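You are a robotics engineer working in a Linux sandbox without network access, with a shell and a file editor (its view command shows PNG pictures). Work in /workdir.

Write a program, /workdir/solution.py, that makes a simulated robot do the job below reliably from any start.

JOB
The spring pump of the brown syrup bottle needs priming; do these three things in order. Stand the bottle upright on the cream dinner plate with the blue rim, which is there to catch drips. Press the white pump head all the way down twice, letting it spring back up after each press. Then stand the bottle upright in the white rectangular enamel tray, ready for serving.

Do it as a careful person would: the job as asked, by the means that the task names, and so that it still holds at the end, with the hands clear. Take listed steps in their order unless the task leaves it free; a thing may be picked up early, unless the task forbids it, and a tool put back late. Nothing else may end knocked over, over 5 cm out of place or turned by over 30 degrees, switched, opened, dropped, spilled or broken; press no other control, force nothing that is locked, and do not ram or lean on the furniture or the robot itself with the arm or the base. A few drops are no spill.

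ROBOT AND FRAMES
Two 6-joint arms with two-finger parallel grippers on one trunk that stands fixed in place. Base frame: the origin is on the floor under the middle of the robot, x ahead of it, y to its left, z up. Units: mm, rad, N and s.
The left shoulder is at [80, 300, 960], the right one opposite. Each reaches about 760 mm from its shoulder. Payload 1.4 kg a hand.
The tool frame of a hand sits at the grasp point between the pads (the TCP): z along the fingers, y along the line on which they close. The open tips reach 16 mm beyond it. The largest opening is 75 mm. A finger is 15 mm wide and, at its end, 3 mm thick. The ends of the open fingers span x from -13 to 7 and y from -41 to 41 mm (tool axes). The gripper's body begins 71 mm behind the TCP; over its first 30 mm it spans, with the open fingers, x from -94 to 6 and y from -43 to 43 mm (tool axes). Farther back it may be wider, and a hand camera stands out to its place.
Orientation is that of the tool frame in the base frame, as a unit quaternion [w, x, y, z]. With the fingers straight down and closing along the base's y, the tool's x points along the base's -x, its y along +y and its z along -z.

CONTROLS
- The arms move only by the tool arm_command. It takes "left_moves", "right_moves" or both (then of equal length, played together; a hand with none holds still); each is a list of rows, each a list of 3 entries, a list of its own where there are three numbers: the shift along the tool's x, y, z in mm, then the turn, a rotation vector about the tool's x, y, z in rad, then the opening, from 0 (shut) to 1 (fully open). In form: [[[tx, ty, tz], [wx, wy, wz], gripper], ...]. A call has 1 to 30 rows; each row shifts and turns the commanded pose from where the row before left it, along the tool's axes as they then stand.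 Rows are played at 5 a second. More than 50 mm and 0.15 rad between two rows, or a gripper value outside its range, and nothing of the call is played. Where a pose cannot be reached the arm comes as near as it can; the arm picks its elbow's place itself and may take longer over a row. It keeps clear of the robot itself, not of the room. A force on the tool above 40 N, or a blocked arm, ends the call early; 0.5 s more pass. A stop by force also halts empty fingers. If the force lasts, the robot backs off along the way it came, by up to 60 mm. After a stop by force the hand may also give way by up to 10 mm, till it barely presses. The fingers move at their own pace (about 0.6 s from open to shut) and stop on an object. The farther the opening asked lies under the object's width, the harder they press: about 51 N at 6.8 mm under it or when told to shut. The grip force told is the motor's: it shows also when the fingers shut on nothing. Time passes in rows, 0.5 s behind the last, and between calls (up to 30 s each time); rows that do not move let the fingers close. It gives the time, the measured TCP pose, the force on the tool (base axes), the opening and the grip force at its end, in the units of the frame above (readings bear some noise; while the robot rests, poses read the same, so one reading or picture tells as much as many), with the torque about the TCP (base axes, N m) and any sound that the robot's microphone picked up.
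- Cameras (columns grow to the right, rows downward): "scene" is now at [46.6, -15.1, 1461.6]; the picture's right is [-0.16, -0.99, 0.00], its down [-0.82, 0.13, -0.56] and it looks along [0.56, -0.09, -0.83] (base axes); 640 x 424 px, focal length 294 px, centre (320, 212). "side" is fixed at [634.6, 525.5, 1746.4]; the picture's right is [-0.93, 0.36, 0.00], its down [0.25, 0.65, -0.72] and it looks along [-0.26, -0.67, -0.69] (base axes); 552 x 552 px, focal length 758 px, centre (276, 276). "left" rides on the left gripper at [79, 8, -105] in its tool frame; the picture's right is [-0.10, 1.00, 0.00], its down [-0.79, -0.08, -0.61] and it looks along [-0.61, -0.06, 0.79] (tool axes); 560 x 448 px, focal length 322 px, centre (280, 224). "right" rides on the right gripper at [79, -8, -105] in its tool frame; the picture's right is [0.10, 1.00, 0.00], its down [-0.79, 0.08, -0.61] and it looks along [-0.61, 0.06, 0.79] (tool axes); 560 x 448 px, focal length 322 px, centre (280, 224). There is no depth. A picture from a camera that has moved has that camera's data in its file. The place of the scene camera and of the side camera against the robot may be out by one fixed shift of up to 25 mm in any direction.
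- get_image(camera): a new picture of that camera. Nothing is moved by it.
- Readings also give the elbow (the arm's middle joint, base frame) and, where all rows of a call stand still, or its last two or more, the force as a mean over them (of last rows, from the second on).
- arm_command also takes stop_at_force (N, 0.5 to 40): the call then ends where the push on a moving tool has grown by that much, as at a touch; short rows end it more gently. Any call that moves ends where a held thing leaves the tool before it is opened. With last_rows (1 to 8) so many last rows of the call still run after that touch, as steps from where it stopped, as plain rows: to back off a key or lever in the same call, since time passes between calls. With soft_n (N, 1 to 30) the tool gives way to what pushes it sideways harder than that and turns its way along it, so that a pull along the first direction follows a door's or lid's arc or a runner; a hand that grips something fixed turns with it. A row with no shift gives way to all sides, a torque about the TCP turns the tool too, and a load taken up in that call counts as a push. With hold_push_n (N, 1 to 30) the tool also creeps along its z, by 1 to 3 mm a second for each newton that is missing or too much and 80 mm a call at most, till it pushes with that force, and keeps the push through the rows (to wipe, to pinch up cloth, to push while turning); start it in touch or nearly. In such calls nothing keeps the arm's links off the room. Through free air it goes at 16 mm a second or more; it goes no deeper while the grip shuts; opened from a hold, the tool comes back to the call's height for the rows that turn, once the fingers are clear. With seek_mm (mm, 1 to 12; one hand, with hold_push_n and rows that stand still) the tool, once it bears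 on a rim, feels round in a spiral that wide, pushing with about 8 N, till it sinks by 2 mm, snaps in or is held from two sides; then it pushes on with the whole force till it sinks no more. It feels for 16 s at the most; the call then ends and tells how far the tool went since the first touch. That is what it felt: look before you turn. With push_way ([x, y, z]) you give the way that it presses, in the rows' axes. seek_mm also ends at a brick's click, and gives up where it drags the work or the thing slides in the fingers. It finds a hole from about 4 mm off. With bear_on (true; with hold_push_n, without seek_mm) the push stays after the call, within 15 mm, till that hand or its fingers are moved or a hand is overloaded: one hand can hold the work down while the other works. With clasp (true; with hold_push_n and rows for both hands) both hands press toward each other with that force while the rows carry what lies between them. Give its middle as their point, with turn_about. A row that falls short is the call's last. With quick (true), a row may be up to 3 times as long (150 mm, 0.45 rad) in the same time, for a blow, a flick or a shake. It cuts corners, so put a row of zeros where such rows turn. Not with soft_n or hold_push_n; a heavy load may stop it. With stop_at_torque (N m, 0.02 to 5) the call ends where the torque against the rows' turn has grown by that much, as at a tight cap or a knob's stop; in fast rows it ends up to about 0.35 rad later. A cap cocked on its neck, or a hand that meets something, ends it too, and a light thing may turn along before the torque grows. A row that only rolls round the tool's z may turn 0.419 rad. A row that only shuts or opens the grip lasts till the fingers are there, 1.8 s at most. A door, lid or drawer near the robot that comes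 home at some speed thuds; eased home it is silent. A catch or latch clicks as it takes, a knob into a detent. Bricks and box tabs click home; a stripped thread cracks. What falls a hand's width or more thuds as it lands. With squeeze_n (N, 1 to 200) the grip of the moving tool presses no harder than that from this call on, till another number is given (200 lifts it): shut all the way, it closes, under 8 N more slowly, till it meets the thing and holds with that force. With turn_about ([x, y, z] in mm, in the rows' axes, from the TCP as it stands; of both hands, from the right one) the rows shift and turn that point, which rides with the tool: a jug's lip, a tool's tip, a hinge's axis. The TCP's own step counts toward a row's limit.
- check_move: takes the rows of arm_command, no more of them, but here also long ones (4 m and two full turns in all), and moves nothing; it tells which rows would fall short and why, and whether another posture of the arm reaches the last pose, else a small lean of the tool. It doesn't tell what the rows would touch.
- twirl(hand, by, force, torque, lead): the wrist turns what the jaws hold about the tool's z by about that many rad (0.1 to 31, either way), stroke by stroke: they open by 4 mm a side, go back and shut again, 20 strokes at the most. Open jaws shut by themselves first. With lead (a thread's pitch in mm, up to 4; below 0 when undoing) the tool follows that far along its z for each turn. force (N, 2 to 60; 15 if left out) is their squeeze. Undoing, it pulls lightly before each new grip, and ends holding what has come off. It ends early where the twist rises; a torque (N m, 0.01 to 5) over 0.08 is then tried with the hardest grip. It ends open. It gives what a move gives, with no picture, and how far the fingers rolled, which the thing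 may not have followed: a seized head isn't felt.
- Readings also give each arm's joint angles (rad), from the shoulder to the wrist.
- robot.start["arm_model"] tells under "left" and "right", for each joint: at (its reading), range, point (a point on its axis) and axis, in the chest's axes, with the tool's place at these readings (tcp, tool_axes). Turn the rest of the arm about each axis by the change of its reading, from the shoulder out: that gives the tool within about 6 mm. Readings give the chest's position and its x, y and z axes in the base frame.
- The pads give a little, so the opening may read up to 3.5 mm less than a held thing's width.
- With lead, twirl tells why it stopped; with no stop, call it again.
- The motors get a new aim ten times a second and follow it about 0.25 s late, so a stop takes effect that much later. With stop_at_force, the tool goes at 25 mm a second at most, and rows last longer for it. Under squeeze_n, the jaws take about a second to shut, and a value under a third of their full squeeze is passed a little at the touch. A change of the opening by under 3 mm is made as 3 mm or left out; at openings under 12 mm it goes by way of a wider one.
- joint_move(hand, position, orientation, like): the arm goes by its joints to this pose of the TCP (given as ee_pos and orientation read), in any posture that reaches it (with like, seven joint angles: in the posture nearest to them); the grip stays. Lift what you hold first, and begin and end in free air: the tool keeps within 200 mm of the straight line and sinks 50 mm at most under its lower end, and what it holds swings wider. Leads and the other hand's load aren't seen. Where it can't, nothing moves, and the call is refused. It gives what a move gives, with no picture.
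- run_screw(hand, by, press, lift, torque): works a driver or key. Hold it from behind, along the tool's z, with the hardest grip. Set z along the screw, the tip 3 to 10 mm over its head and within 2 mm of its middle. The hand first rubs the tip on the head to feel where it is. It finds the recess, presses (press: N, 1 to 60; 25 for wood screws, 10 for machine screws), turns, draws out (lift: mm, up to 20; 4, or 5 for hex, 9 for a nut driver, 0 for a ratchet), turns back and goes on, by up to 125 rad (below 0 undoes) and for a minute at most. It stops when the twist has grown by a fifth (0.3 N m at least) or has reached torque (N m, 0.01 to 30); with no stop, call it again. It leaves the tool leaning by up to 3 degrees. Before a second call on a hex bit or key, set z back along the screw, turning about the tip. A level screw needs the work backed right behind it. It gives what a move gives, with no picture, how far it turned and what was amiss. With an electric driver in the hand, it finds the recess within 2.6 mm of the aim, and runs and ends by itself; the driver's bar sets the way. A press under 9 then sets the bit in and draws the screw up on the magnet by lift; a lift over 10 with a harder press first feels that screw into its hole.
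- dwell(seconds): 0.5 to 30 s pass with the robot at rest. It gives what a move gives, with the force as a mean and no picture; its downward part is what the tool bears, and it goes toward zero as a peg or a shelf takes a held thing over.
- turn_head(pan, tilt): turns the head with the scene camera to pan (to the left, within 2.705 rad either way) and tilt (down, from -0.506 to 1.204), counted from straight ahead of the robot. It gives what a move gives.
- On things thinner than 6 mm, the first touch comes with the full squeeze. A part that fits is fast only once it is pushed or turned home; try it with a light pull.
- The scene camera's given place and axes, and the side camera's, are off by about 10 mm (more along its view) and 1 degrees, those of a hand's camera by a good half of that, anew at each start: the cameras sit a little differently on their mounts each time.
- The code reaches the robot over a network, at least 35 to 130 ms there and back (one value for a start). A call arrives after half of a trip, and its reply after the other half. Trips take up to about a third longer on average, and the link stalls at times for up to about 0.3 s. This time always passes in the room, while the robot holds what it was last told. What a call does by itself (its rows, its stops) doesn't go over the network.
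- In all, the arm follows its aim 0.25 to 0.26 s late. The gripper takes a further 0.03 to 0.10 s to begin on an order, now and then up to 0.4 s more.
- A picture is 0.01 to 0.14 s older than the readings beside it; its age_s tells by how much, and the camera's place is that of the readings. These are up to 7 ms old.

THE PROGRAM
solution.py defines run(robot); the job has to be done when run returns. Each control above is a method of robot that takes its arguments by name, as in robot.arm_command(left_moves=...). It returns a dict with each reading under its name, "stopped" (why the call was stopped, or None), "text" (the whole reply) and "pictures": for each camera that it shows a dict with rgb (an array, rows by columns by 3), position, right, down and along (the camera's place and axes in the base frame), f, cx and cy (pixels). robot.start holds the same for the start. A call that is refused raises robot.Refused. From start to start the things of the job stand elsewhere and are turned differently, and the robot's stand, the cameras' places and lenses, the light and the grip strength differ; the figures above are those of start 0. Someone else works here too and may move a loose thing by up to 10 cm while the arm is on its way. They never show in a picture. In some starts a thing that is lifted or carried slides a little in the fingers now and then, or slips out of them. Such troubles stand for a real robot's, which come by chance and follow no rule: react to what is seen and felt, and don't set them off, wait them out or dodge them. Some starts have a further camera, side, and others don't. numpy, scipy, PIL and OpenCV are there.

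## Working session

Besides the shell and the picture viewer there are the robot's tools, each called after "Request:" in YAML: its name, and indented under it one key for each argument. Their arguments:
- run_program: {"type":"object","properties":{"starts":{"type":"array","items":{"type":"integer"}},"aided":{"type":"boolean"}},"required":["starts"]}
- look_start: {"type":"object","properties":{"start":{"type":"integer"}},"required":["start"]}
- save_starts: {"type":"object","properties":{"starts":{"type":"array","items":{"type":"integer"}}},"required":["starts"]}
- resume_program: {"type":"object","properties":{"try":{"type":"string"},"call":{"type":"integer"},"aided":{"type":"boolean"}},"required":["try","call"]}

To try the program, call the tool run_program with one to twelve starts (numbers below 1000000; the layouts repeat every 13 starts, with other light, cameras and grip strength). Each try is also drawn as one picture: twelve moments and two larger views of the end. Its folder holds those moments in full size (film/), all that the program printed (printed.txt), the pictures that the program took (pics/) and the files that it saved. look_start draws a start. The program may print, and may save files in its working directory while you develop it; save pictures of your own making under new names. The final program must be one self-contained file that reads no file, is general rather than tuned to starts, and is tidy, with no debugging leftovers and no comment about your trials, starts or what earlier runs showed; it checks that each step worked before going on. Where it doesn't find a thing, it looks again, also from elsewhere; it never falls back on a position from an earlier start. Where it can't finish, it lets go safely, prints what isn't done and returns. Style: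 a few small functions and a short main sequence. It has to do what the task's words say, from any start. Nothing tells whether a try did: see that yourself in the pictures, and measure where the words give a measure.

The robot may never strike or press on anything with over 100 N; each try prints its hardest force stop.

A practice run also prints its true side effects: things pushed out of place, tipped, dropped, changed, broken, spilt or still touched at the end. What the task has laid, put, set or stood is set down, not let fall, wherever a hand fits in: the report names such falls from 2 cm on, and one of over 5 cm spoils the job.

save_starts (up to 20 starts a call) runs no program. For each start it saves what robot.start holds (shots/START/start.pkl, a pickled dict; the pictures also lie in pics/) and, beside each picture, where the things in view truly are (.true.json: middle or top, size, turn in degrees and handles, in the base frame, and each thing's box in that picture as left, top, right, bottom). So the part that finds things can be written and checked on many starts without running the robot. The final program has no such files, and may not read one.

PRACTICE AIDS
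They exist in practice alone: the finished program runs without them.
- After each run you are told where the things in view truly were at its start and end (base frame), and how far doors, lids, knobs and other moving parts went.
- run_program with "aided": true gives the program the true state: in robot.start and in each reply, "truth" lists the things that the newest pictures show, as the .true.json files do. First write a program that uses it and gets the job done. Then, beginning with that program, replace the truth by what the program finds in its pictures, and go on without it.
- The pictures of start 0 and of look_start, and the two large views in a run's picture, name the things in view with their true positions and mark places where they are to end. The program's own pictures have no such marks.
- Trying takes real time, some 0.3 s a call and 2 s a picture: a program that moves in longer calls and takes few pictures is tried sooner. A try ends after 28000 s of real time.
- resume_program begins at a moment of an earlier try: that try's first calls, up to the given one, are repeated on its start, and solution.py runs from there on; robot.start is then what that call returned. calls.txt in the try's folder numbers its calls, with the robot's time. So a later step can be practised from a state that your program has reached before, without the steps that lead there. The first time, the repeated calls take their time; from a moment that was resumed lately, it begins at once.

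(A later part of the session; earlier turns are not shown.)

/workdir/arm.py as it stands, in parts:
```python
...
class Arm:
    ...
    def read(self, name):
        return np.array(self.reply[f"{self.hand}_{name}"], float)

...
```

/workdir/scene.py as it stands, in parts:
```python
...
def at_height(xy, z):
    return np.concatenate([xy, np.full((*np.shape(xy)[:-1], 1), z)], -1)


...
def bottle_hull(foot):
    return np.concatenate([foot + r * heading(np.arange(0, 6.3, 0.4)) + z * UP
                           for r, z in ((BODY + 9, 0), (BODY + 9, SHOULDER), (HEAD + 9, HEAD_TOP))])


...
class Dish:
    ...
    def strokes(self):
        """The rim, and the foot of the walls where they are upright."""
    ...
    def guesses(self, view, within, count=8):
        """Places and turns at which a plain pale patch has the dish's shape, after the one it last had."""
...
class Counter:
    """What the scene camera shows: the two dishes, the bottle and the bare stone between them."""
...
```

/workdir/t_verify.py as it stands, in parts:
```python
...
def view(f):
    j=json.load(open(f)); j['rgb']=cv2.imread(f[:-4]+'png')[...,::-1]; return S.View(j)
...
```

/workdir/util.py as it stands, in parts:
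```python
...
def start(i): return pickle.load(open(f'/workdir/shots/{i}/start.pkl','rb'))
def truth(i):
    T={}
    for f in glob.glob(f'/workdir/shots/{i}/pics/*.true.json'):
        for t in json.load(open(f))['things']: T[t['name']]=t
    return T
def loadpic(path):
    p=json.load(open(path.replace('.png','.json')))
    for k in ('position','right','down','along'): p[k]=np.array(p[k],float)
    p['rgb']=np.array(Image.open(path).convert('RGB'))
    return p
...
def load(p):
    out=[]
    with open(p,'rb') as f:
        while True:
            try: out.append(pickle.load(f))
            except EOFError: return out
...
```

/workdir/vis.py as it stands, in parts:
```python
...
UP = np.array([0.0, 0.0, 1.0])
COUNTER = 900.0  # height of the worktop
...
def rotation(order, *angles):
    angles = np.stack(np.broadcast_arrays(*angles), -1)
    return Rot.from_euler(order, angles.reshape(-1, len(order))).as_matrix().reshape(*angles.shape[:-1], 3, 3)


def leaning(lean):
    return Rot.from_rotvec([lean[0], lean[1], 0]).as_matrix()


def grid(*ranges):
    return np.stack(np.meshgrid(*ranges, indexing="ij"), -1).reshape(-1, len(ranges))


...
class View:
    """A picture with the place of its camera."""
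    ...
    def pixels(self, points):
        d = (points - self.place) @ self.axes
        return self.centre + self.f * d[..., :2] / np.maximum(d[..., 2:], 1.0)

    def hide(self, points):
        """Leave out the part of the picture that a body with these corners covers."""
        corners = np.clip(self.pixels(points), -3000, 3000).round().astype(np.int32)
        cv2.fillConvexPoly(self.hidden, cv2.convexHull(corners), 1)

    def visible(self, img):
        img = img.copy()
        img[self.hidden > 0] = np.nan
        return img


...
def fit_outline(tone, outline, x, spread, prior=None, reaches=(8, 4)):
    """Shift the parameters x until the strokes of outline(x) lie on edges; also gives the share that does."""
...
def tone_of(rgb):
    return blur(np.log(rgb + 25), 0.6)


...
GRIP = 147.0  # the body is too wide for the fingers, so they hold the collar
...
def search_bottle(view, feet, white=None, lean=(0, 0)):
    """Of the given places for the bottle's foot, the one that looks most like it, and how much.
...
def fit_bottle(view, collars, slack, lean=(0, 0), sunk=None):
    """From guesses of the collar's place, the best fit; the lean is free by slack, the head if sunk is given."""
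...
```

View /workdir/m1.png

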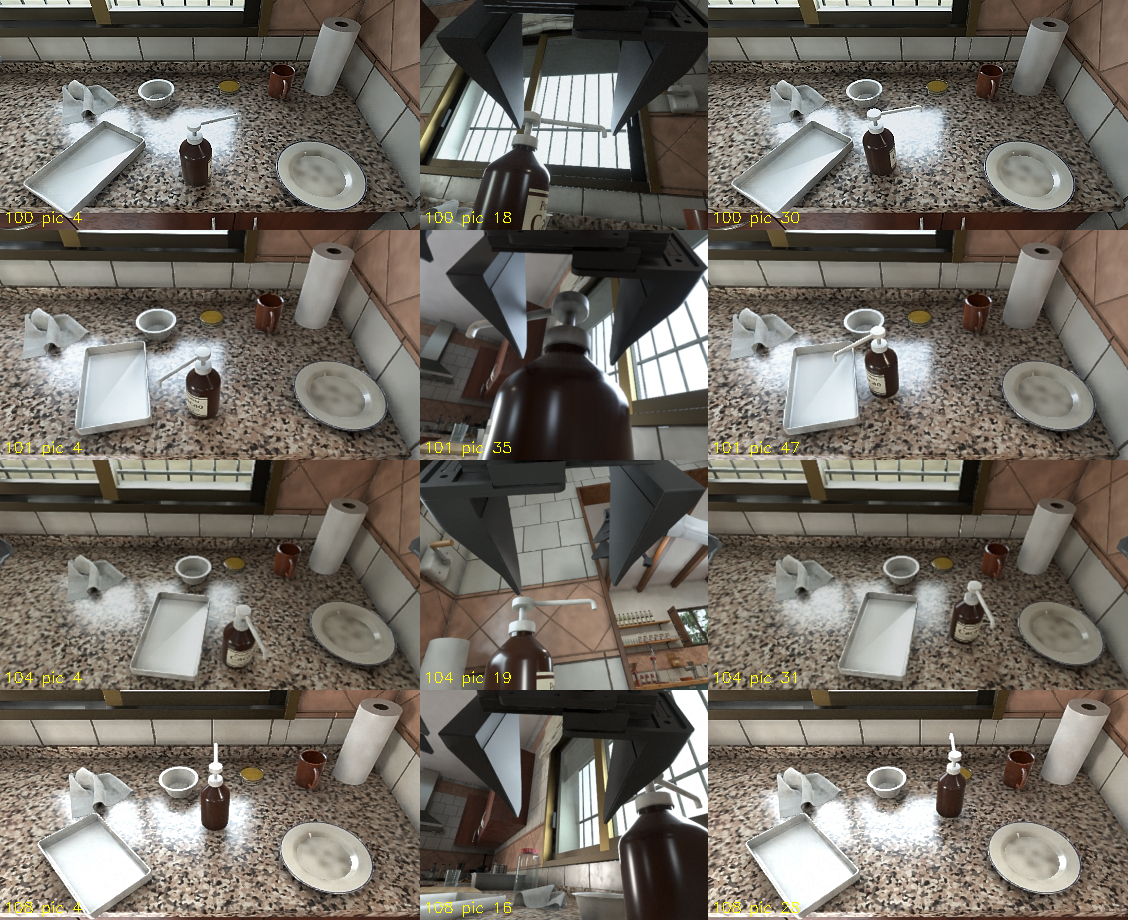

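Request:
run_program:
  starts: [112,113,114,115,116,117,118,119,120,121,122,123]

```text
start 112: the program ran to its end; ended at 196 s after 223 calls; force stops 0; side effects: none; picture: runs/026_start112/film.png
truly, at the start (base frame, mm): cocoa syrup bottle middle [413.0, -80.0, 977.0], turned -163.0 degrees; dirty plate middle [431.0, -315.0, 912.0], turned 98.0 degrees; syrup pump middle [406.0, -58.0, 1080.0], slid to -0.0 (shut 0.0, open 16.0); enamel tray middle [459.0, 268.0, 915.0], turned 115.0 degrees; white tub middle [672.0, 110.0, 925.0], turned -90.0 degrees
truly, at the end (base frame, mm): cocoa syrup bottle middle [468.0, 256.0, 981.0], turned -127.0 degrees; dirty plate middle [431.0, -315.0, 912.0], turned 98.0 degrees; syrup pump middle [450.0, 270.0, 1084.0], slid to -0.0 (shut 0.0, open 16.0); enamel tray middle [459.0, 268.0, 915.0], turned 114.0 degrees
truly, parts that move: syrup pump slides from 0 (shut) to 16 (open) mm: -0 at the start, -0 to 16 on the way, -0 at the end; top kitchen drawer slides from 0 (shut) to 432 (open) mm: 0 at the start, 0 to 0 on the way, 0 at the end
The bottle is primed and stands in the tray.

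start 113: the program ran to its end; ended at 213 s after 275 calls; force stops 0; side effects: none; picture: runs/026_start113/film.png
truly, at the start (base frame, mm): cocoa syrup bottle middle [472.0, 55.0, 977.0], turned 19.0 degrees; dirty plate middle [467.0, -273.0, 912.0], turned -82.0 degrees; syrup pump middle [479.0, 33.0, 1080.0], slid to -0.0 (shut 0.0, open 16.0); enamel tray middle [502.0, 351.0, 915.0], turned -31.0 degrees; left window cupboard door middle [408.0, 189.0, 503.0], turned to 0.0 degrees (shut 0.0, open 100.0); right window cupboard door middle [408.0, -254.0, 504.0], turned to 0.0 degrees (shut 0.0, open 88.0)
truly, at the end (base frame, mm): cocoa syrup bottle middle [502.0, 349.0, 981.0], turned 143.0 degrees; dirty plate middle [467.0, -273.0, 912.0], turned -82.0 degrees; syrup pump middle [516.0, 367.0, 1084.0], slid to -0.0 (shut 0.0, open 16.0); enamel tray middle [502.0, 351.0, 915.0], turned -31.0 degrees
truly, parts that move: syrup pump slides from 0 (shut) to 16 (open) mm: -0 at the start, -0 to 16 on the way, -0 at the end; left window cupboard door turns from 0 (shut) to 100 (open) degrees: 0 at the start, 0 to 0 on the way, 0 at the end; right window cupboard door turns from 0 (shut) to 88 (open) degrees: 0 at the start, 0 to 0 on the way, 0 at the end; top kitchen drawer slides from 0 (shut) to 432 (open) mm: 0 at the start, 0 to 0 on the way, 0 at the end
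The bottle is primed and stands in the tray.

start 114: the program ran to its end; ended at 288 s after 335 calls; force stops 0; side effects: none; picture: runs/026_start114/film.png
truly, at the start (base frame, mm): cocoa syrup bottle middle [504.0, 22.0, 977.0], turned -137.0 degrees; dirty plate middle [542.0, -326.0, 912.0], turned -62.0 degrees; syrup pump middle [488.0, 39.0, 1080.0], slid to -0.0 (shut 0.0, open 16.0); enamel tray middle [572.0, 254.0, 915.0], turned 12.0 degrees; left window cupboard door middle [408.0, 239.0, 503.0], turned to 0.0 degrees (shut 0.0, open 100.0); right window cupboard door middle [408.0, -204.0, 504.0], turned to 0.0 degrees (shut 0.0, open 88.0)
truly, at the end (base frame, mm): cocoa syrup bottle middle [543.0, 252.0, 981.0], turned -147.0 degrees; dirty plate middle [542.0, -326.0, 912.0], turned -62.0 degrees; syrup pump middle [531.0, 271.0, 1084.0], slid to -0.0 (shut 0.0, open 16.0); enamel tray middle [572.0, 254.0, 915.0], turned 12.0 degrees
truly, parts that move: syrup pump slides from 0 (shut) to 16 (open) mm: -0 at the start, -0 to 16 on the way, -0 at the end; left window cupboard door turns from 0 (shut) to 100 (open) degrees: 0 at the start, 0 to 0 on the way, 0 at the end; right window cupboard door turns from 0 (shut) to 88 (open) degrees: 0 at the start, 0 to 0 on the way, 0 at the end
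Setback: the bottle's place is out of reach.
The bottle is primed and stands in the tray.

start 115: the program ran to its end; ended at 262 s after 231 calls; force stops 0; side effects: none; picture: runs/026_start115/film.png
truly, at the start (base frame, mm): cocoa syrup bottle middle [541.0, -45.0, 977.0], turned 65.0 degrees; dirty plate middle [689.0, -293.0, 912.0], turned 30.0 degrees; syrup pump middle [562.0, -55.0, 1080.0], slid to -0.0 (shut 0.0, open 16.0); enamel tray middle [592.0, 277.0, 915.0], turned 9.0 degrees; right window cupboard door middle [508.0, -304.0, 504.0], turned to 0.0 degrees (shut 0.0, open 88.0)
truly, at the end (base frame, mm): cocoa syrup bottle middle [675.0, -283.0, 982.0], turned 36.0 degrees; dirty plate middle [689.0, -293.0, 912.0], turned 30.0 degrees; syrup pump middle [688.0, -302.0, 1085.0], slid to -0.0 (shut 0.0, open 16.0); enamel tray middle [592.0, 277.0, 915.0], turned 9.0 degrees
truly, parts that move: syrup pump slides from 0 (shut) to 16 (open) mm: -0 at the start, -0 to -0 on the way, -0 at the end; right window cupboard door turns from 0 (shut) to 88 (open) degrees: 0 at the start, 0 to 0 on the way, 0 at the end; shutter crank turns from 0 (shut) to 3600 (open) degrees: 2614.7 at the start, 2614.7 to 2614.7 on the way, 2614.7 at the end
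Setback: the tray is not to be seen.
Setback: the tray is not to be seen.
Setback: the tray is not to be seen.
Setback: the tray is not to be seen.
Setback: the tray is not to be seen.
Setback: the tray is not to be seen.
Setback: the tray is not to be seen.
Setback: the tray is not to be seen.
Setback: the tray is not to be seen.
Setback: the tray is not to be seen.
Not done: stand the bottle on the plate; press the pump twice; stand the bottle in the tray

start 116: the program ran to its end; ended at 180 s after 230 calls; force stops 0; side effects: none; picture: runs/026_start116/film.png
truly, at the start (base frame, mm): cocoa syrup bottle middle [662.0, 89.0, 977.0], turned 22.0 degrees; dirty plate middle [434.0, -157.0, 912.0], turned -75.0 degrees; syrup pump middle [670.0, 68.0, 1080.0], slid to -0.0 (shut 0.0, open 16.0); enamel tray middle [473.0, 210.0, 915.0], turned -72.0 degrees; dirty mug middle [771.0, -230.0, 948.0], turned 180.0 degrees; kitchen roll middle [830.0, -390.0, 1015.0], turned -90.0 degrees; tin of board oil middle [810.0, -50.0, 911.0], turned -90.0 degrees
truly, at the end (base frame, mm): cocoa syrup bottle middle [462.0, 209.0, 981.0], turned 11.0 degrees; dirty plate middle [434.0, -157.0, 912.0], turned -75.0 degrees; syrup pump middle [466.0, 186.0, 1084.0], slid to -0.0 (shut 0.0, open 16.0); enamel tray middle [473.0, 210.0, 915.0], turned -72.0 degrees
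truly, parts that move: syrup pump slides from 0 (shut) to 16 (open) mm: -0 at the start, -0 to 16 on the way, -0 at the end
The bottle is primed and stands in the tray.

start 117: the program ran to its end; ended at 242 s after 285 calls; force stops 0; side effects: none; picture: runs/026_start117/film.png
truly, at the start (base frame, mm): cocoa syrup bottle middle [421.0, -81.0, 977.0], turned -73.0 degrees; dirty plate middle [505.0, -417.0, 912.0], turned 173.0 degrees; syrup pump middle [399.0, -88.0, 1080.0], slid to -0.0 (shut 0.0, open 16.0); enamel tray middle [496.0, 88.0, 915.0], turned -7.0 degrees
truly, at the end (base frame, mm): cocoa syrup bottle middle [483.0, 90.0, 981.0], turned 55.0 degrees; dirty plate middle [505.0, -417.0, 912.0], turned 173.0 degrees; syrup pump middle [502.0, 77.0, 1084.0], slid to -0.0 (shut 0.0, open 16.0); enamel tray middle [496.0, 88.0, 915.0], turned -7.0 degrees
truly, parts that move: syrup pump slides from 0 (shut) to 16 (open) mm: -0 at the start, -0 to 16 on the way, -0 at the end
The bottle is primed and stands in the tray.

start 118: the program ran to its end; ended at 342 s after 424 calls; force stops 0; side effects: none; picture: runs/026_start118/film.png
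truly, at the start (base frame, mm): cocoa syrup bottle middle [504.0, -47.0, 977.0], turned -62.0 degrees; dirty plate middle [584.0, -318.0, 912.0], turned 125.0 degrees; syrup pump middle [484.0, -58.0, 1080.0], slid to -0.0 (shut 0.0, open 16.0); enamel tray middle [496.0, 313.0, 915.0], turned -51.0 degrees; left window cupboard door middle [408.0, 239.0, 503.0], turned to 0.0 degrees (shut 0.0, open 100.0); right window cupboard door middle [408.0, -204.0, 504.0], turned to 0.0 degrees (shut 0.0, open 88.0)
truly, at the end (base frame, mm): cocoa syrup bottle middle [491.0, 300.0, 981.0], turned 147.0 degrees; dirty plate middle [584.0, -318.0, 912.0], turned 125.0 degrees; syrup pump middle [503.0, 320.0, 1084.0], slid to -0.0 (shut 0.0, open 16.0); enamel tray middle [496.0, 313.0, 915.0], turned -51.0 degrees
truly, parts that move: syrup pump slides from 0 (shut) to 16 (open) mm: -0 at the start, -0 to 16 on the way, -0 at the end; left window cupboard door turns from 0 (shut) to 100 (open) degrees: 0 at the start, 0 to 0 on the way, 0 at the end; right window cupboard door turns from 0 (shut) to 88 (open) degrees: 0 at the start, 0 to 0 on the way, 0 at the end; shutter crank turns from 0 (shut) to 3600 (open) degrees: 2614.7 at the start, 2614.7 to 2614.7 on the way, 2614.7 at the end
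Setback: stopped (right hand): the held thing left the tool; the commanded pose is now the measured one.
The bottle is primed and stands in the tray.

start 119: the program ran to its end; ended at 249 s after 301 calls; force stops 0; side effects: none; picture: runs/026_start119/film.png
truly, at the start (base frame, mm): cocoa syrup bottle middle [501.0, 35.0, 977.0], turned 20.0 degrees; dirty plate middle [606.0, -176.0, 912.0], turned 163.0 degrees; syrup pump middle [509.0, 13.0, 1080.0], slid to -0.0 (shut 0.0, open 16.0); enamel tray middle [494.0, 437.0, 915.0], turned -83.0 degrees; right window cupboard door middle [408.0, -304.0, 504.0], turned to 0.0 degrees (shut 0.0, open 88.0); left window cupboard door middle [408.0, 139.0, 503.0], turned to 0.0 degrees (shut 0.0, open 100.0); top kitchen drawer middle [610.0, 573.0, 752.0], slid to 0.0 (shut 0.0, open 432.0)
truly, at the end (base frame, mm): cocoa syrup bottle middle [500.0, 439.0, 981.0], turned 154.0 degrees; dirty plate middle [606.0, -176.0, 912.0], turned 163.0 degrees; syrup pump middle [510.0, 460.0, 1084.0], slid to -0.0 (shut 0.0, open 16.0); enamel tray middle [494.0, 437.0, 915.0], turned -83.0 degrees
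truly, parts that move: syrup pump slides from 0 (shut) to 16 (open) mm: -0 at the start, -0 to 16 on the way, -0 at the end; right window cupboard door turns from 0 (shut) to 88 (open) degrees: 0 at the start, 0 to 0 on the way, 0 at the end; left window cupboard door turns from 0 (shut) to 100 (open) degrees: 0 at the start, 0 to 0 on the way, 0 at the end; top kitchen drawer slides from 0 (shut) to 432 (open) mm: 0 at the start, 0 to 0 on the way, 0 at the end
Setback: the hand's camera does not make out the bottle.
Setback: stopped (right hand): the arm was blocked; the commanded pose is now the measured one.
The bottle is primed and stands in the tray.

start 120: the program ran to its end; ended at 189 s after 238 calls; force stops 0; side effects: none; picture: runs/026_start120/film.png
truly, at the start (base frame, mm): cocoa syrup bottle middle [485.0, 40.0, 977.0], turned -147.0 degrees; dirty plate middle [600.0, -278.0, 912.0], turned 91.0 degrees; syrup pump middle [473.0, 59.0, 1080.0], slid to -0.0 (shut 0.0, open 16.0); enamel tray middle [473.0, 305.0, 915.0], turned -72.0 degrees; right window cupboard door middle [408.0, -304.0, 504.0], turned to 0.0 degrees (shut 0.0, open 88.0); left window cupboard door middle [408.0, 139.0, 503.0], turned to 0.0 degrees (shut 0.0, open 100.0)
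truly, at the end (base frame, mm): cocoa syrup bottle middle [495.0, 294.0, 981.0], turned -130.0 degrees; dirty plate middle [600.0, -278.0, 912.0], turned 91.0 degrees; syrup pump middle [478.0, 309.0, 1084.0], slid to -0.0 (shut 0.0, open 16.0); enamel tray middle [473.0, 305.0, 915.0], turned -72.0 degrees
truly, parts that move: syrup pump slides from 0 (shut) to 16 (open) mm: -0 at the start, -0 to 16 on the way, -0 at the end; right window cupboard door turns from 0 (shut) to 88 (open) degrees: 0 at the start, 0 to 0 on the way, 0 at the end; left window cupboard door turns from 0 (shut) to 100 (open) degrees: 0 at the start, 0 to 0 on the way, 0 at the end; shutter crank turns from 0 (shut) to 3600 (open) degrees: 2614.7 at the start, 2614.7 to 2614.7 on the way, 2614.7 at the end; top kitchen drawer slides from 0 (shut) to 432 (open) mm: 0 at the start, 0 to 0 on the way, 0 at the end
Setback: stopped (right hand): the arm was blocked (hand on something outside); the commanded pose is now the measured one.
The bottle is primed and stands in the tray.

start 121: the program ran to its end; ended at 273 s after 312 calls; force stops 0; side effects: none; picture: runs/026_start121/film.png
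truly, at the start (base frame, mm): cocoa syrup bottle middle [608.0, -24.0, 977.0], turned 89.0 degrees; dirty plate middle [473.0, -305.0, 912.0], turned 95.0 degrees; syrup pump middle [631.0, -24.0, 1080.0], slid to -0.0 (shut 0.0, open 16.0); enamel tray middle [459.0, 285.0, 915.0], turned 43.0 degrees; top kitchen drawer middle [560.0, 523.0, 752.0], slid to 0.0 (shut 0.0, open 432.0)
truly, at the end (base frame, mm): cocoa syrup bottle middle [446.0, 274.0, 981.0], turned 106.0 degrees; dirty plate middle [473.0, -305.0, 912.0], turned 95.0 degrees; syrup pump middle [468.0, 280.0, 1084.0], slid to -0.0 (shut 0.0, open 16.0); enamel tray middle [459.0, 285.0, 915.0], turned 43.0 degrees
truly, parts that move: syrup pump slides from 0 (shut) to 16 (open) mm: -0 at the start, -0 to 16 on the way, -0 at the end; top kitchen drawer slides from 0 (shut) to 432 (open) mm: 0 at the start, 0 to 0 on the way, 0 at the end
Setback: the hand's camera does not make out the bottle.
The bottle is primed and stands in the tray.

start 122: the program ran to its end; ended at 187 s after 226 calls; force stops 0; side effects: none; picture: runs/026_start122/film.png
truly, at the start (base frame, mm): cocoa syrup bottle middle [638.0, 77.0, 977.0], turned 152.0 degrees; dirty plate middle [517.0, -259.0, 912.0], turned 86.0 degrees; syrup pump middle [649.0, 97.0, 1080.0], slid to -0.0 (shut 0.0, open 16.0); enamel tray middle [496.0, 319.0, 915.0], turned -134.0 degrees; right window cupboard door middle [408.0, -254.0, 504.0], turned to 0.0 degrees (shut 0.0, open 88.0); top kitchen drawer middle [610.0, 623.0, 752.0], slid to 0.0 (shut 0.0, open 432.0); left window cupboard door middle [408.0, 189.0, 503.0], turned to 0.0 degrees (shut 0.0, open 100.0)
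truly, at the end (base frame, mm): cocoa syrup bottle middle [490.0, 317.0, 981.0], turned 165.0 degrees; dirty plate middle [517.0, -259.0, 912.0], turned 86.0 degrees; syrup pump middle [496.0, 339.0, 1084.0], slid to -0.0 (shut 0.0, open 16.0); enamel tray middle [496.0, 319.0, 915.0], turned -134.0 degrees
truly, parts that move: syrup pump slides from 0 (shut) to 16 (open) mm: -0 at the start, -0 to 16 on the way, -0 at the end; right window cupboard door turns from 0 (shut) to 88 (open) degrees: 0 at the start, 0 to 0 on the way, 0 at the end; top kitchen drawer slides from 0 (shut) to 432 (open) mm: 0 at the start, 0 to 0 on the way, 0 at the end; left window cupboard door turns from 0 (shut) to 100 (open) degrees: 0 at the start, 0 to 0 on the way, 0 at the end
The bottle is primed and stands in the tray.

start 123: the program ran to its end; ended at 177 s after 223 calls; force stops 0; side effects: none; picture: runs/026_start123/film.png
truly, at the start (base frame, mm): cocoa syrup bottle middle [632.0, -68.0, 977.0], turned -88.0 degrees; dirty plate middle [561.0, -295.0, 912.0], turned -92.0 degrees; syrup pump middle [609.0, -69.0, 1080.0], slid to -0.0 (shut 0.0, open 16.0); enamel tray middle [527.0, 213.0, 915.0], turned -103.0 degrees; top kitchen drawer middle [610.0, 473.0, 752.0], slid to 0.0 (shut 0.0, open 432.0); right window cupboard door middle [408.0, -404.0, 504.0], turned to 0.0 degrees (shut 0.0, open 88.0)
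truly, at the end (base frame, mm): cocoa syrup bottle middle [519.0, 195.0, 981.0], turned -115.0 degrees; dirty plate middle [561.0, -295.0, 912.0], turned -92.0 degrees; syrup pump middle [498.0, 205.0, 1084.0], slid to -0.0 (shut 0.0, open 16.0); enamel tray middle [527.0, 213.0, 915.0], turned -103.0 degrees
truly, parts that move: syrup pump slides from 0 (shut) to 16 (open) mm: -0 at the start, -0 to 16 on the way, -0 at the end; top kitchen drawer slides from 0 (shut) to 432 (open) mm: 0 at the start, 0 to 0 on the way, 0 at the end; right window cupboard door turns from 0 (shut) to 88 (open) degrees: 0 at the start, 0 to 0 on the way, 0 at the end
The bottle is primed and stands in the tray.
```

```bash
cd /workdir; ls runs/026_start115/pics | grep png | tr '\n' ' '; cat t_dish.py | head -50; cat util.py
```

```text
000_left.png 000_right.png 000_scene.png 000_side.png 004_scene.png 006_scene.png 008_scene.png 010_scene.png 012_scene.png 014_scene.png 016_scene.png 018_scene.png 020_scene.png 022_scene.png 024_scene.png 026_scene.png 028_scene.png 030_scene.png 032_scene.png 034_scene.png 036_scene.png 038_scene.png 040_scene.png 042_scene.png 044_scene.png 046_scene.png 048_scene.png 050_scene.png 052_scene.png 054_scene.png 056_scene.png 058_scene.png 060_scene.png 062_scene.png 064_scene.png 066_scene.png 068_scene.png 070_scene.png 072_scene.png 074_scene.png 076_scene.png 078_scene.png 080_scene.png 082_scene.png 084_scene.png 086_scene.png 088_scene.png 090_scene.png 092_scene.png 094_scene.png 096_scene.png 098_scene.png 100_scene.png 102_scene.png 104_scene.png 106_scene.png 108_scene.png 109_right.png 111_right.png 114_right.png 119_right.png 122_right.png 125_right.png 127_right.png 152_scene.png 155_scene.png 159_scene.png 182_scene.png 186_right.png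 190_right.png 194_right.png 197_right.png 199_right.png 216_scene.png import time,sys
exec(open('vis.py').read()); log=print
def log_curve(s): pass
def log_survey(s): pass
exec(open('scene.py').read())
import util
np.set_printoptions(precision=1,suppress=True)
pic=util.loadpic(sys.argv[1])
view=View(pic); c=Counter(None)
print(c.read(view))
plain = ramp(roughness(view), 0.75, 0.35) * ramp(blur(view.rgb.min(2), 1.0), 45, 80)
tv=np.nan_to_num(top_view(view,plain,930),nan=0.5)[::-1,::-1]
rgb=np.nan_to_num(top_view(view,view.rgb,930))[::-1,::-1]
for g in c.tray.guesses(view,10): print(g)
util.sheet([pic['rgb'],cv2.resize((tv*255).astype(np.uint8),None,fx=2.27,fy=2.27),cv2.resize(rgb.astype(np.uint8),None,fx=2.27,fy=2.27)],2,'pics/t.png')
import pickle,json,glob,numpy as np,cv2
from PIL import Image
def start(i): return pickle.load(open(f'/workdir/shots/{i}/start.pkl','rb'))
def truth(i):
    T={}
    for f in glob.glob(f'/workdir/shots/{i}/pics/*.true.json'):
        for t in json.load(open(f))['things']: T[t['name']]=t
    return T
def loadpic(path):
    p=json.load(open(path.replace('.png','.json')))
    for k in ('position','right','down','along'): p[k]=np.array(p[k],float)
    p['rgb']=np.array(Image.open(path).convert('RGB'))
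    return p
def proj(p,P):
    d=np.asarray(P,float)-p['position']
    z=d@p['along']
    return np.stack([p['cx']+p['f']*(d@p['right'])/z,p['cy']+p['f']*(d@p['down'])/z],-1)
def ray(p,u,v):
    return p['along']+p['right']*(u-p['cx'])/p['f']+p['down']*(v-p['cy'])/p['f']
def sheet(ims,cols,path):
    h=max(i.shape[0] for i in ims); w=max(i.shape[1] for i in ims)
    rows=(len(ims)+cols-1)//cols
    W=np.zeros((rows*h,cols*w,3),np.uint8)
    for k,i in enumerate(ims):
        if i.ndim==2: i=np.dstack([i]*3)
        W[(k//cols)*h:(k//cols)*h+i.shape[0],(k%cols)*w:(k%cols)*w+i.shape[1]]=i
    Image.fromarray(W).save(path)
def load(p):
    out=[]
    with open(p,'rb') as f:
        while True:
            try: out.append(pickle.load(f))
            except EOFError: return out
def shots(run):
    "(file, shot record, following log text) for each picture of a dev run"
    S=load(run+'/shots.pkl')
    files=sorted((f for f in glob.glob(run+'/pics/*.png') if not f.split('/')[-1].startswith('000')),key=lambda f:int(f.split('/')[-1].split('_')[0]))
    return list(zip(files,S))
def surveys(run):
    ns={int(l.split()[1]) for l in open(run+'/log.txt') if l.startswith('SURVEY')}
    return [(f,s) for f,s in shots(run) if s['n'] in ns]
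```

View /workdir/runs/026_start115/film.png

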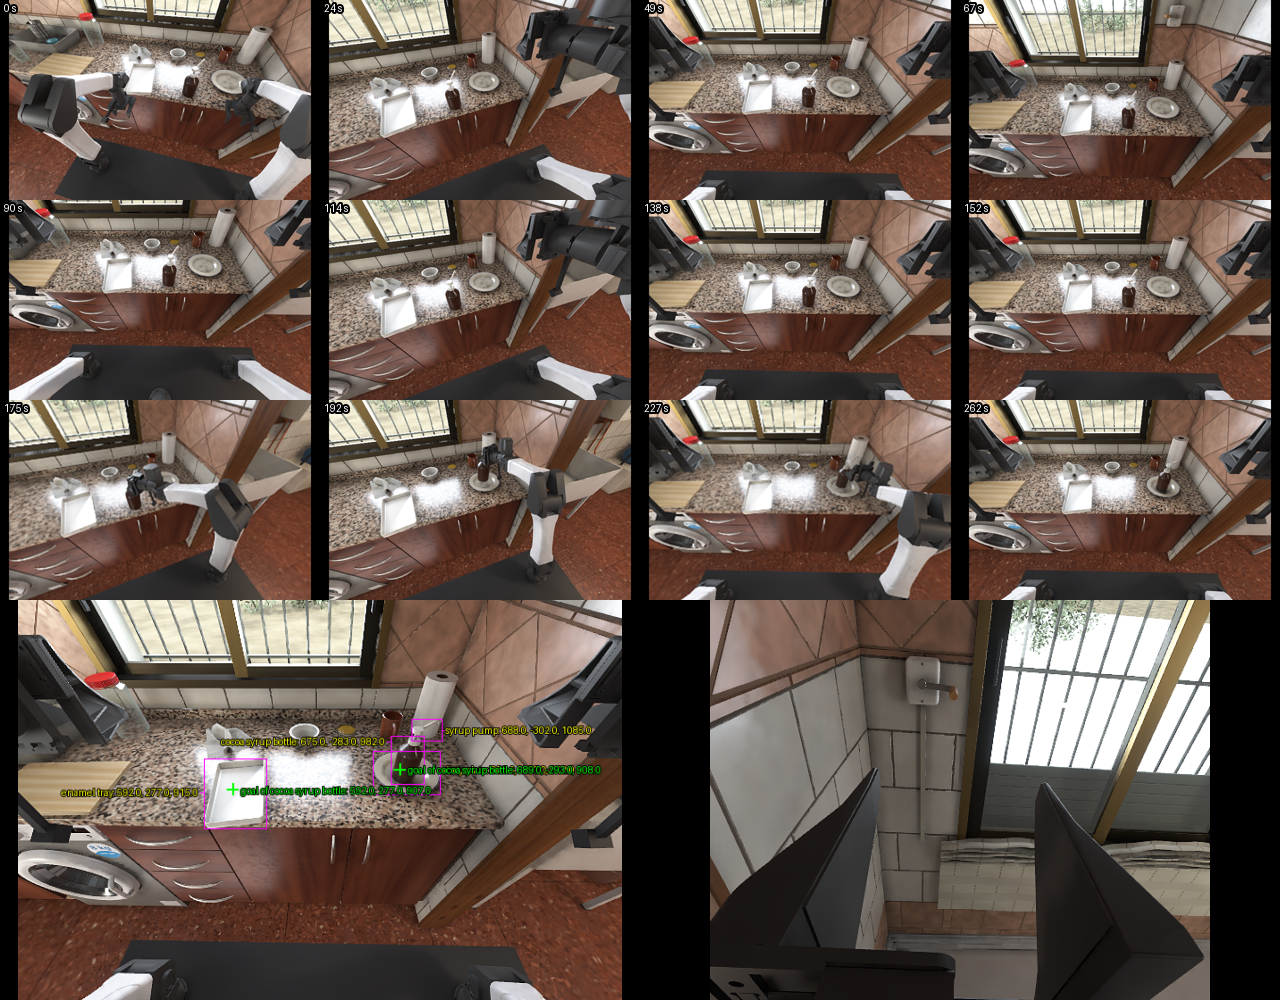

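```bash
cd /workdir && for k in 006 008 010 012 004; do python3 t_dish.py runs/026_start115/pics/${k}_scene.png | grep -v "^(" ; done;  python3 t_dish.py runs/026_start115/pics/004_scene.png | grep "^("; cat t_margin2.py | head -40
```

```text
  bottle [545. -52. 900.] score 3.15 sup 0.66 lean [-0.1  0.7]
  dish plate [ 679.6 -295.6] k 0.974 yaw 0 sup 0.88 q 1.25
  dish tray [701.7  57.8] k 0.993 yaw 100 sup 0.42 q 0.80
tray
  bottle [540. -52. 900.] score 3.37 sup 0.67 lean [0.1 0.6]
  dish plate [ 674.7 -295.9] k 0.967 yaw 0 sup 0.88 q 1.23
  dish tray [671.9  14.9] k 1.000 yaw 108 sup 0.36 q 0.77
tray
  bottle [545. -52. 900.] score 3.17 sup 0.69 lean [-0.5  0.7]
  dish plate [ 686.1 -299.5] k 0.987 yaw -0 sup 0.87 q 1.30
  dish tray [659.5  93.9] k 1.003 yaw 15 sup 0.35 q 0.72
tray
  bottle [540. -52. 900.] score 3.43 sup 0.69 lean [-0.  0.]
  dish plate [ 676.7 -297.5] k 0.973 yaw 0 sup 0.88 q 1.28
  dish tray [662.4  36. ] k 0.981 yaw 113 sup 0.31 q 0.72
tray
  bottle [540. -52. 900.] score 3.32 sup 0.68 lean [-0.3  0.7]
  dish plate [ 678.8 -296.9] k 0.981 yaw 0 sup 0.88 q 1.26
  dish tray [673.8  12.3] k 1.024 yaw 107 sup 0.35 q 0.74
tray
(array([655.,  25.]), np.float64(1.9198621771937625), np.float32(0.66041404))
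(array([645.,  15.]), np.float64(2.2689280275926285), np.float32(0.61773133))
(array([665.,  85.]), np.float64(0.2617993877991494), np.float32(0.61546904))
(array([680.,  35.]), np.float64(1.5707963267948966), np.float32(0.5868922))
(array([ 635., -580.]), np.float64(3.0543261909900767), np.float32(0.5849781))
(array([635.,  20.]), np.float64(1.5707963267948966), np.float32(0.58350295))
(array([655.,  90.]), np.float64(0.6108652381980153), np.float32(0.55647445))
(array([285., 185.]), np.float64(3.0543261909900767), np.float32(0.553538))
for f in ('vis','scene'): exec(open(f+'.py').read())
from util import *
import sys
np.set_printoptions(precision=2,suppress=True,linewidth=200)
def log(*a): pass
keep=log_curve=log_survey=log
ims=[]
for run,name in (('018_start10','tray'),('020_start28','plate'),('020_start29','tray'),('020_start37','tray'),('020_start36','tray'),('019_start2','plate')):
    c=Counter(None); worst=None
    for f,s in surveys('runs/'+run):
        p=loadpic(f); v=View(p); c.read(v); d=getattr(c,name)
        t=np.array(s['true']['dirty plate' if name=='plate' else 'enamel tray']['centre'][:2])
        g=max((k for k in d.finds if np.linalg.norm(k[2][:2]-t)<65),key=lambda k:k[0]); b=max((k for k in d.finds if np.linalg.norm(k[2][:2]-t)>=65),key=lambda k:k[0])
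        if worst is None or g[0]-b[0]<worst[0]: worst=(g[0]-b[0],g,b,p,v)
    _,g,b,p,v=worst; print(run,name,'good %.2f %.2f'%g[:2],g[2],'bad %.2f %.2f'%b[:2],b[2])
    im=cv2.resize(p['rgb'],None,fx=2,fy=2,interpolation=cv2.INTER_CUBIC)
    for k,col in ((g,(0,255,0)),(b,(255,0,0))):
        x=k[2]; px=v.pixels(at_height(x[:2], d.rim) + x[2] * d.strokes() @ rotation("Z", x[3]).T)
        for q in px[:,::3].reshape(-1,2): cv2.circle(im,tuple((2*q+0.5).round().astype(int).tolist()),1,col,-1)
    ims.append(im[240:600,300:1020])
sheet(ims,2,'pics/v1.png')
```

View /workdir/pics/t.png

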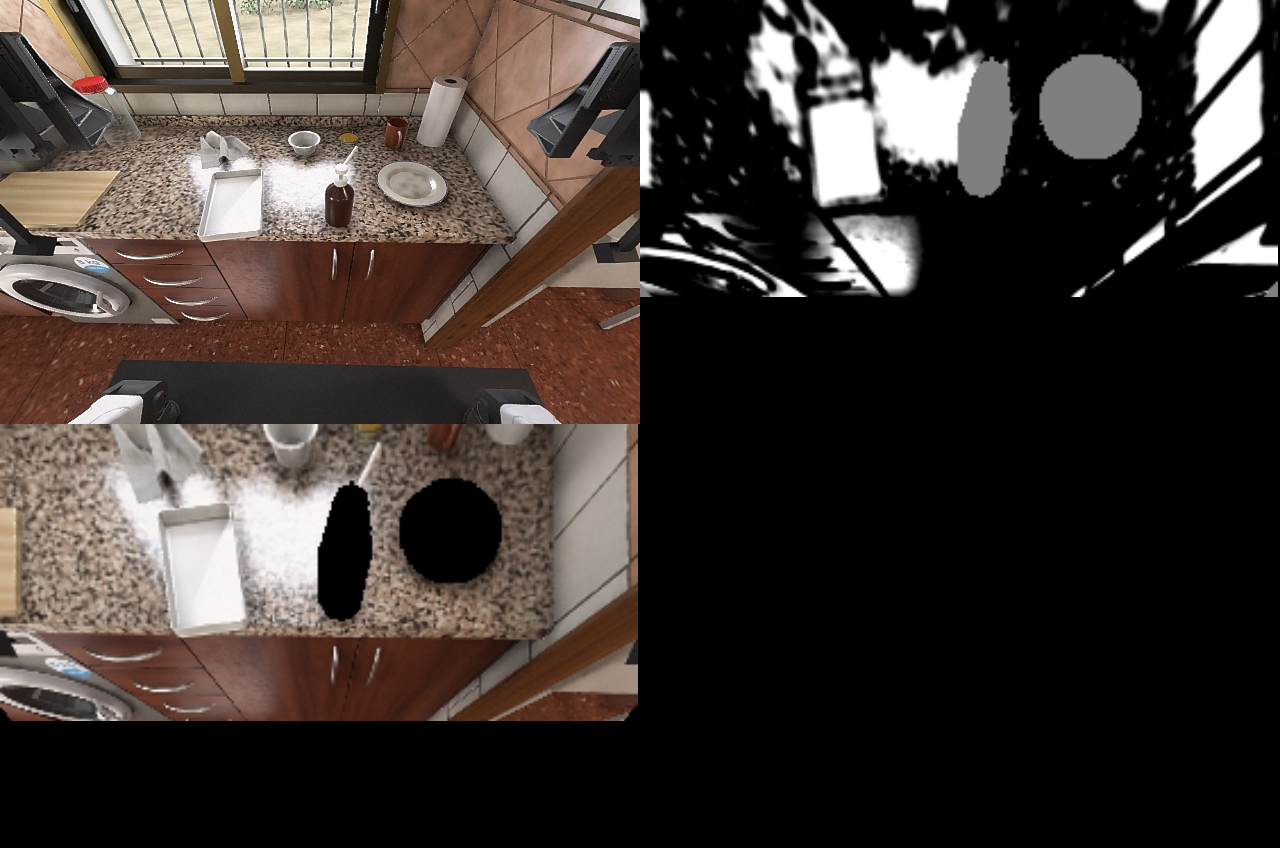

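```bash
cd /workdir && cat > t_rank.py <<'E'
import sys,re,os,glob,pickle,time
for f in ('vis','scene'): exec(open(f+'.py').read())
from util import *
from multiprocessing import Pool
def log(*a): pass
keep=log_curve=log_survey=log
def survey_pics(d):
    fs=[f for f in sorted(glob.glob(d+'/pics/*.png'),key=lambda f:int(os.path.basename(f).split('_')[0])) if not os.path.basename(f).startswith('000')]
    calls=[l.split()[3] for l in open(d+'/calls.txt') if l[0].isdigit()]
    if calls.count('get_image')!=len(fs): return []
    it=iter(fs); seq=''; out=[]
    for c in calls:
        k={'joint_move':'j','arm_command':'a','turn_head':'t','dwell':'d'}.get(c)
        if not k:
            f=next(it); k='S' if 'scene' in f else 'h'
            if k=='S' and re.search(r'(aaj{4,8}|t)$',seq): out.append(f)
        seq+=k
    return out
LAY={i:truth(i) for i in range(13)}
N=int(os.environ.get('N',30))
def one(f):
    n=int(re.search(r'start(\d+)',f)[1]); view=View(loadpic(f)); res={}
    foot, score = search_bottle(view, grid(np.arange(340, 820, 5.0), np.arange(-620, 620, 4.0), [COUNTER]), 200)
    fit = fit_bottle(view, [foot + GRIP * UP], 0.02)
    view.hide(bottle_hull(fit.collar - GRIP * leaning(fit.lean)[:, 2]))
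    c=Counter(None)
    for d,name in ((c.plate,'dirty plate'),(c.tray,'enamel tray')):
        T=LAY[n%13][name]; t=np.array(T['centre'][:2]); t0=time.process_time()
        def outline(x): return view.pixels(at_height(x[:2], d.rim) + x[2] * d.strokes() @ rotation("Z", x[3]).T)
        tone,finds=view.visible(tone_of(view.rgb)),[]
        for middle,yaw,score in d.guesses(view,np.inf,N):
            x, support = fit_outline(tone, outline, [*middle, 1, yaw], [6, 6, 0.03, 1e-4 if d.round else 0.04], lambda xs: 0.2 * ((xs[:, 2] - 1) / 0.03) ** 2, (7, 3))
            ok=np.linalg.norm(x[:2]-t)<55 and (d.round or abs(np.sin(x[3]-np.radians(T['yaw'])))<0.12)
            finds.append((support+0.6*score,support,score,x,ok,middle))
        res[d.name]=finds; res[d.name+'_t']=time.process_time()-t0
        b=max(finds,key=lambda k:k[0]+k[4]); view.hide(at_height(b[3][:2], d.rim) + d.strokes().reshape(-1, 3) @ rotation("Z", b[3][3]).T)
    return f,res
if __name__=='__main__':
    files=[]
    for d in sorted(glob.glob('runs/01[89]_*')+glob.glob('runs/02[0-9]_*')+glob.glob('runs/03[0-9]_*')):
        if not os.path.exists(d+'/calls.txt') or not re.search(r'start\d+$',d): continue
        s=survey_pics(d)
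        files+= s[:5]+s[-1:] if 'start115' in d else s[:1]+s[-1:]
    print(len(files))
    with Pool(2) as p: R=p.map(one,files)
    pickle.dump(R,open(sys.argv[1],'wb'))
E
cat > t_rank2.py <<'E'
import pickle,sys,numpy as np
np.set_printoptions(precision=2,suppress=True,linewidth=200)
R=pickle.load(open(sys.argv[1],'rb'))
for name in ('plate','tray'):
    rows=[]
    for f,res in R:
        F=res[name]; good=[k for k in F if k[4]]; bad=[k for k in F if not k[4]]
        g=max(good,key=lambda k:k[0]) if good else (0,0,0,np.zeros(4)); b=max(bad,key=lambda k:k[0])
        rank=next((i for i,k in enumerate(F) if k[4] and k[0]>g[0]-0.06),99)
        rows.append((g[0]-b[0],rank,f[5:].replace('pics/','')[:-10],g,b))
    print(name,'time %.1f'%np.mean([r[name+'_t'] for _,r in R]),'ranks',np.bincount(np.minimum([r[1] for r in rows],30)))
    print(' good q',np.percentile([r[3][0] for r in rows],[0,2,10,50]),'sup',np.percentile([r[3][1] for r in rows],[0,2,10,50]),' bad q',np.percentile([r[4][0] for r in rows],[100,98,90,50]),'sup',np.percentile([r[4][1] for r in rows],[100,98,90,50]))
    for r in sorted(rows,key=lambda r:r[0]-0.02*r[1])[:9]: print('  %.2f rank %d %s'%r[:3],'good',np.array(r[3][:3]),'bad',np.array(r[4][:3]),r[4][3][:2].round())
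E
export OMP_NUM_THREADS=1 OPENBLAS_NUM_THREADS=1; time python3 t_rank.py rank0.pkl && python3 t_rank2.py rank0.pkl
```

```text
146
plate time 0.7 ranks [122  15   2   1   2   1   0   1   0   0   0   0   0   1   0   0   0   0   0   0   0   0   0   0   0   0   0   0   0   0   1]
 good q [0.   1.   1.16 1.29] sup [0.   0.72 0.8  0.85]  bad q [0.94 0.84 0.8  0.73] sup [0.55 0.52 0.49 0.41]
  -0.68 rank 99 018_start2/430 good [0 0 0] bad [0.68 0.31 0.61] [490. 500.]
  0.14 rank 13 020_start28/405 good [0.93 0.7  0.38] bad [0.8  0.49 0.51] [485. 563.]
  0.25 rank 7 021_start28/365 good [1.03 0.79 0.41] bad [0.78 0.46 0.54] [484. 563.]
  0.21 rank 4 019_start2/309 good [0.95 0.68 0.44] bad [0.73 0.43 0.51] [497. 524.]
  0.31 rank 4 022_start54/364 good [1.   0.72 0.47] bad [0.69 0.4  0.48] [438. 384.]
  0.34 rank 5 026_start119/329 good [1.02 0.75 0.46] bad [0.68 0.39 0.49] [440. 397.]
  0.36 rank 2 020_start29/325 good [1.17 0.85 0.53] bad [0.81 0.46 0.58] [629.   3.]
  0.39 rank 3 026_start115/182 good [1.13 0.85 0.46] bad [0.73 0.42 0.52] [557. 285.]
  0.35 rank 1 020_start29/004 good [1.29 0.86 0.72] bad [0.94 0.5  0.73] [639.   6.]
tray time 1.4 ranks [83 15 12  4  2  6  3  0  2  2  2  0  1  0  0  0  0  0  3  3  0  0  0  0  1  1  2  0  0  0  4]
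 good q [0.   0.   0.97 1.08] sup [0.   0.   0.61 0.69]  bad q [0.92 0.86 0.83 0.76] sup [0.6  0.57 0.52 0.42]
  -0.81 rank 99 022_start49/247 good [0 0 0] bad [0.81 0.39 0.69] [283. 293.]
  -0.75 rank 99 026_start114/367 good [0 0 0] bad [0.75 0.43 0.53] [630. 322.]
  -0.74 rank 99 018_start10/335 good [0 0 0] bad [0.74 0.42 0.53] [ 755. -501.]
  -0.72 rank 99 026_start115/010 good [0 0 0] bad [0.72 0.35 0.62] [659.  94.]
  0.04 rank 24 020_start37/407 good [0.78 0.51 0.45] bad [0.74 0.42 0.53] [401. 177.]
  0.09 rank 26 025_start101/415 good [0.83 0.55 0.47] bad [0.74 0.37 0.62] [601. 106.]
  0.02 rank 18 018_start2/430 good [0.79 0.5  0.48] bad [0.76 0.38 0.64] [262. 208.]
  0.18 rank 25 026_start115/006 good [0.98 0.69 0.48] bad [0.8  0.42 0.63] [702.  58.]
  0.25 rank 26 026_start115/004 good [0.99 0.71 0.48] bad [0.74 0.35 0.66] [674.  12.]
real	3m37.364s
user	6m23.538s
sys	0m5.895s
```

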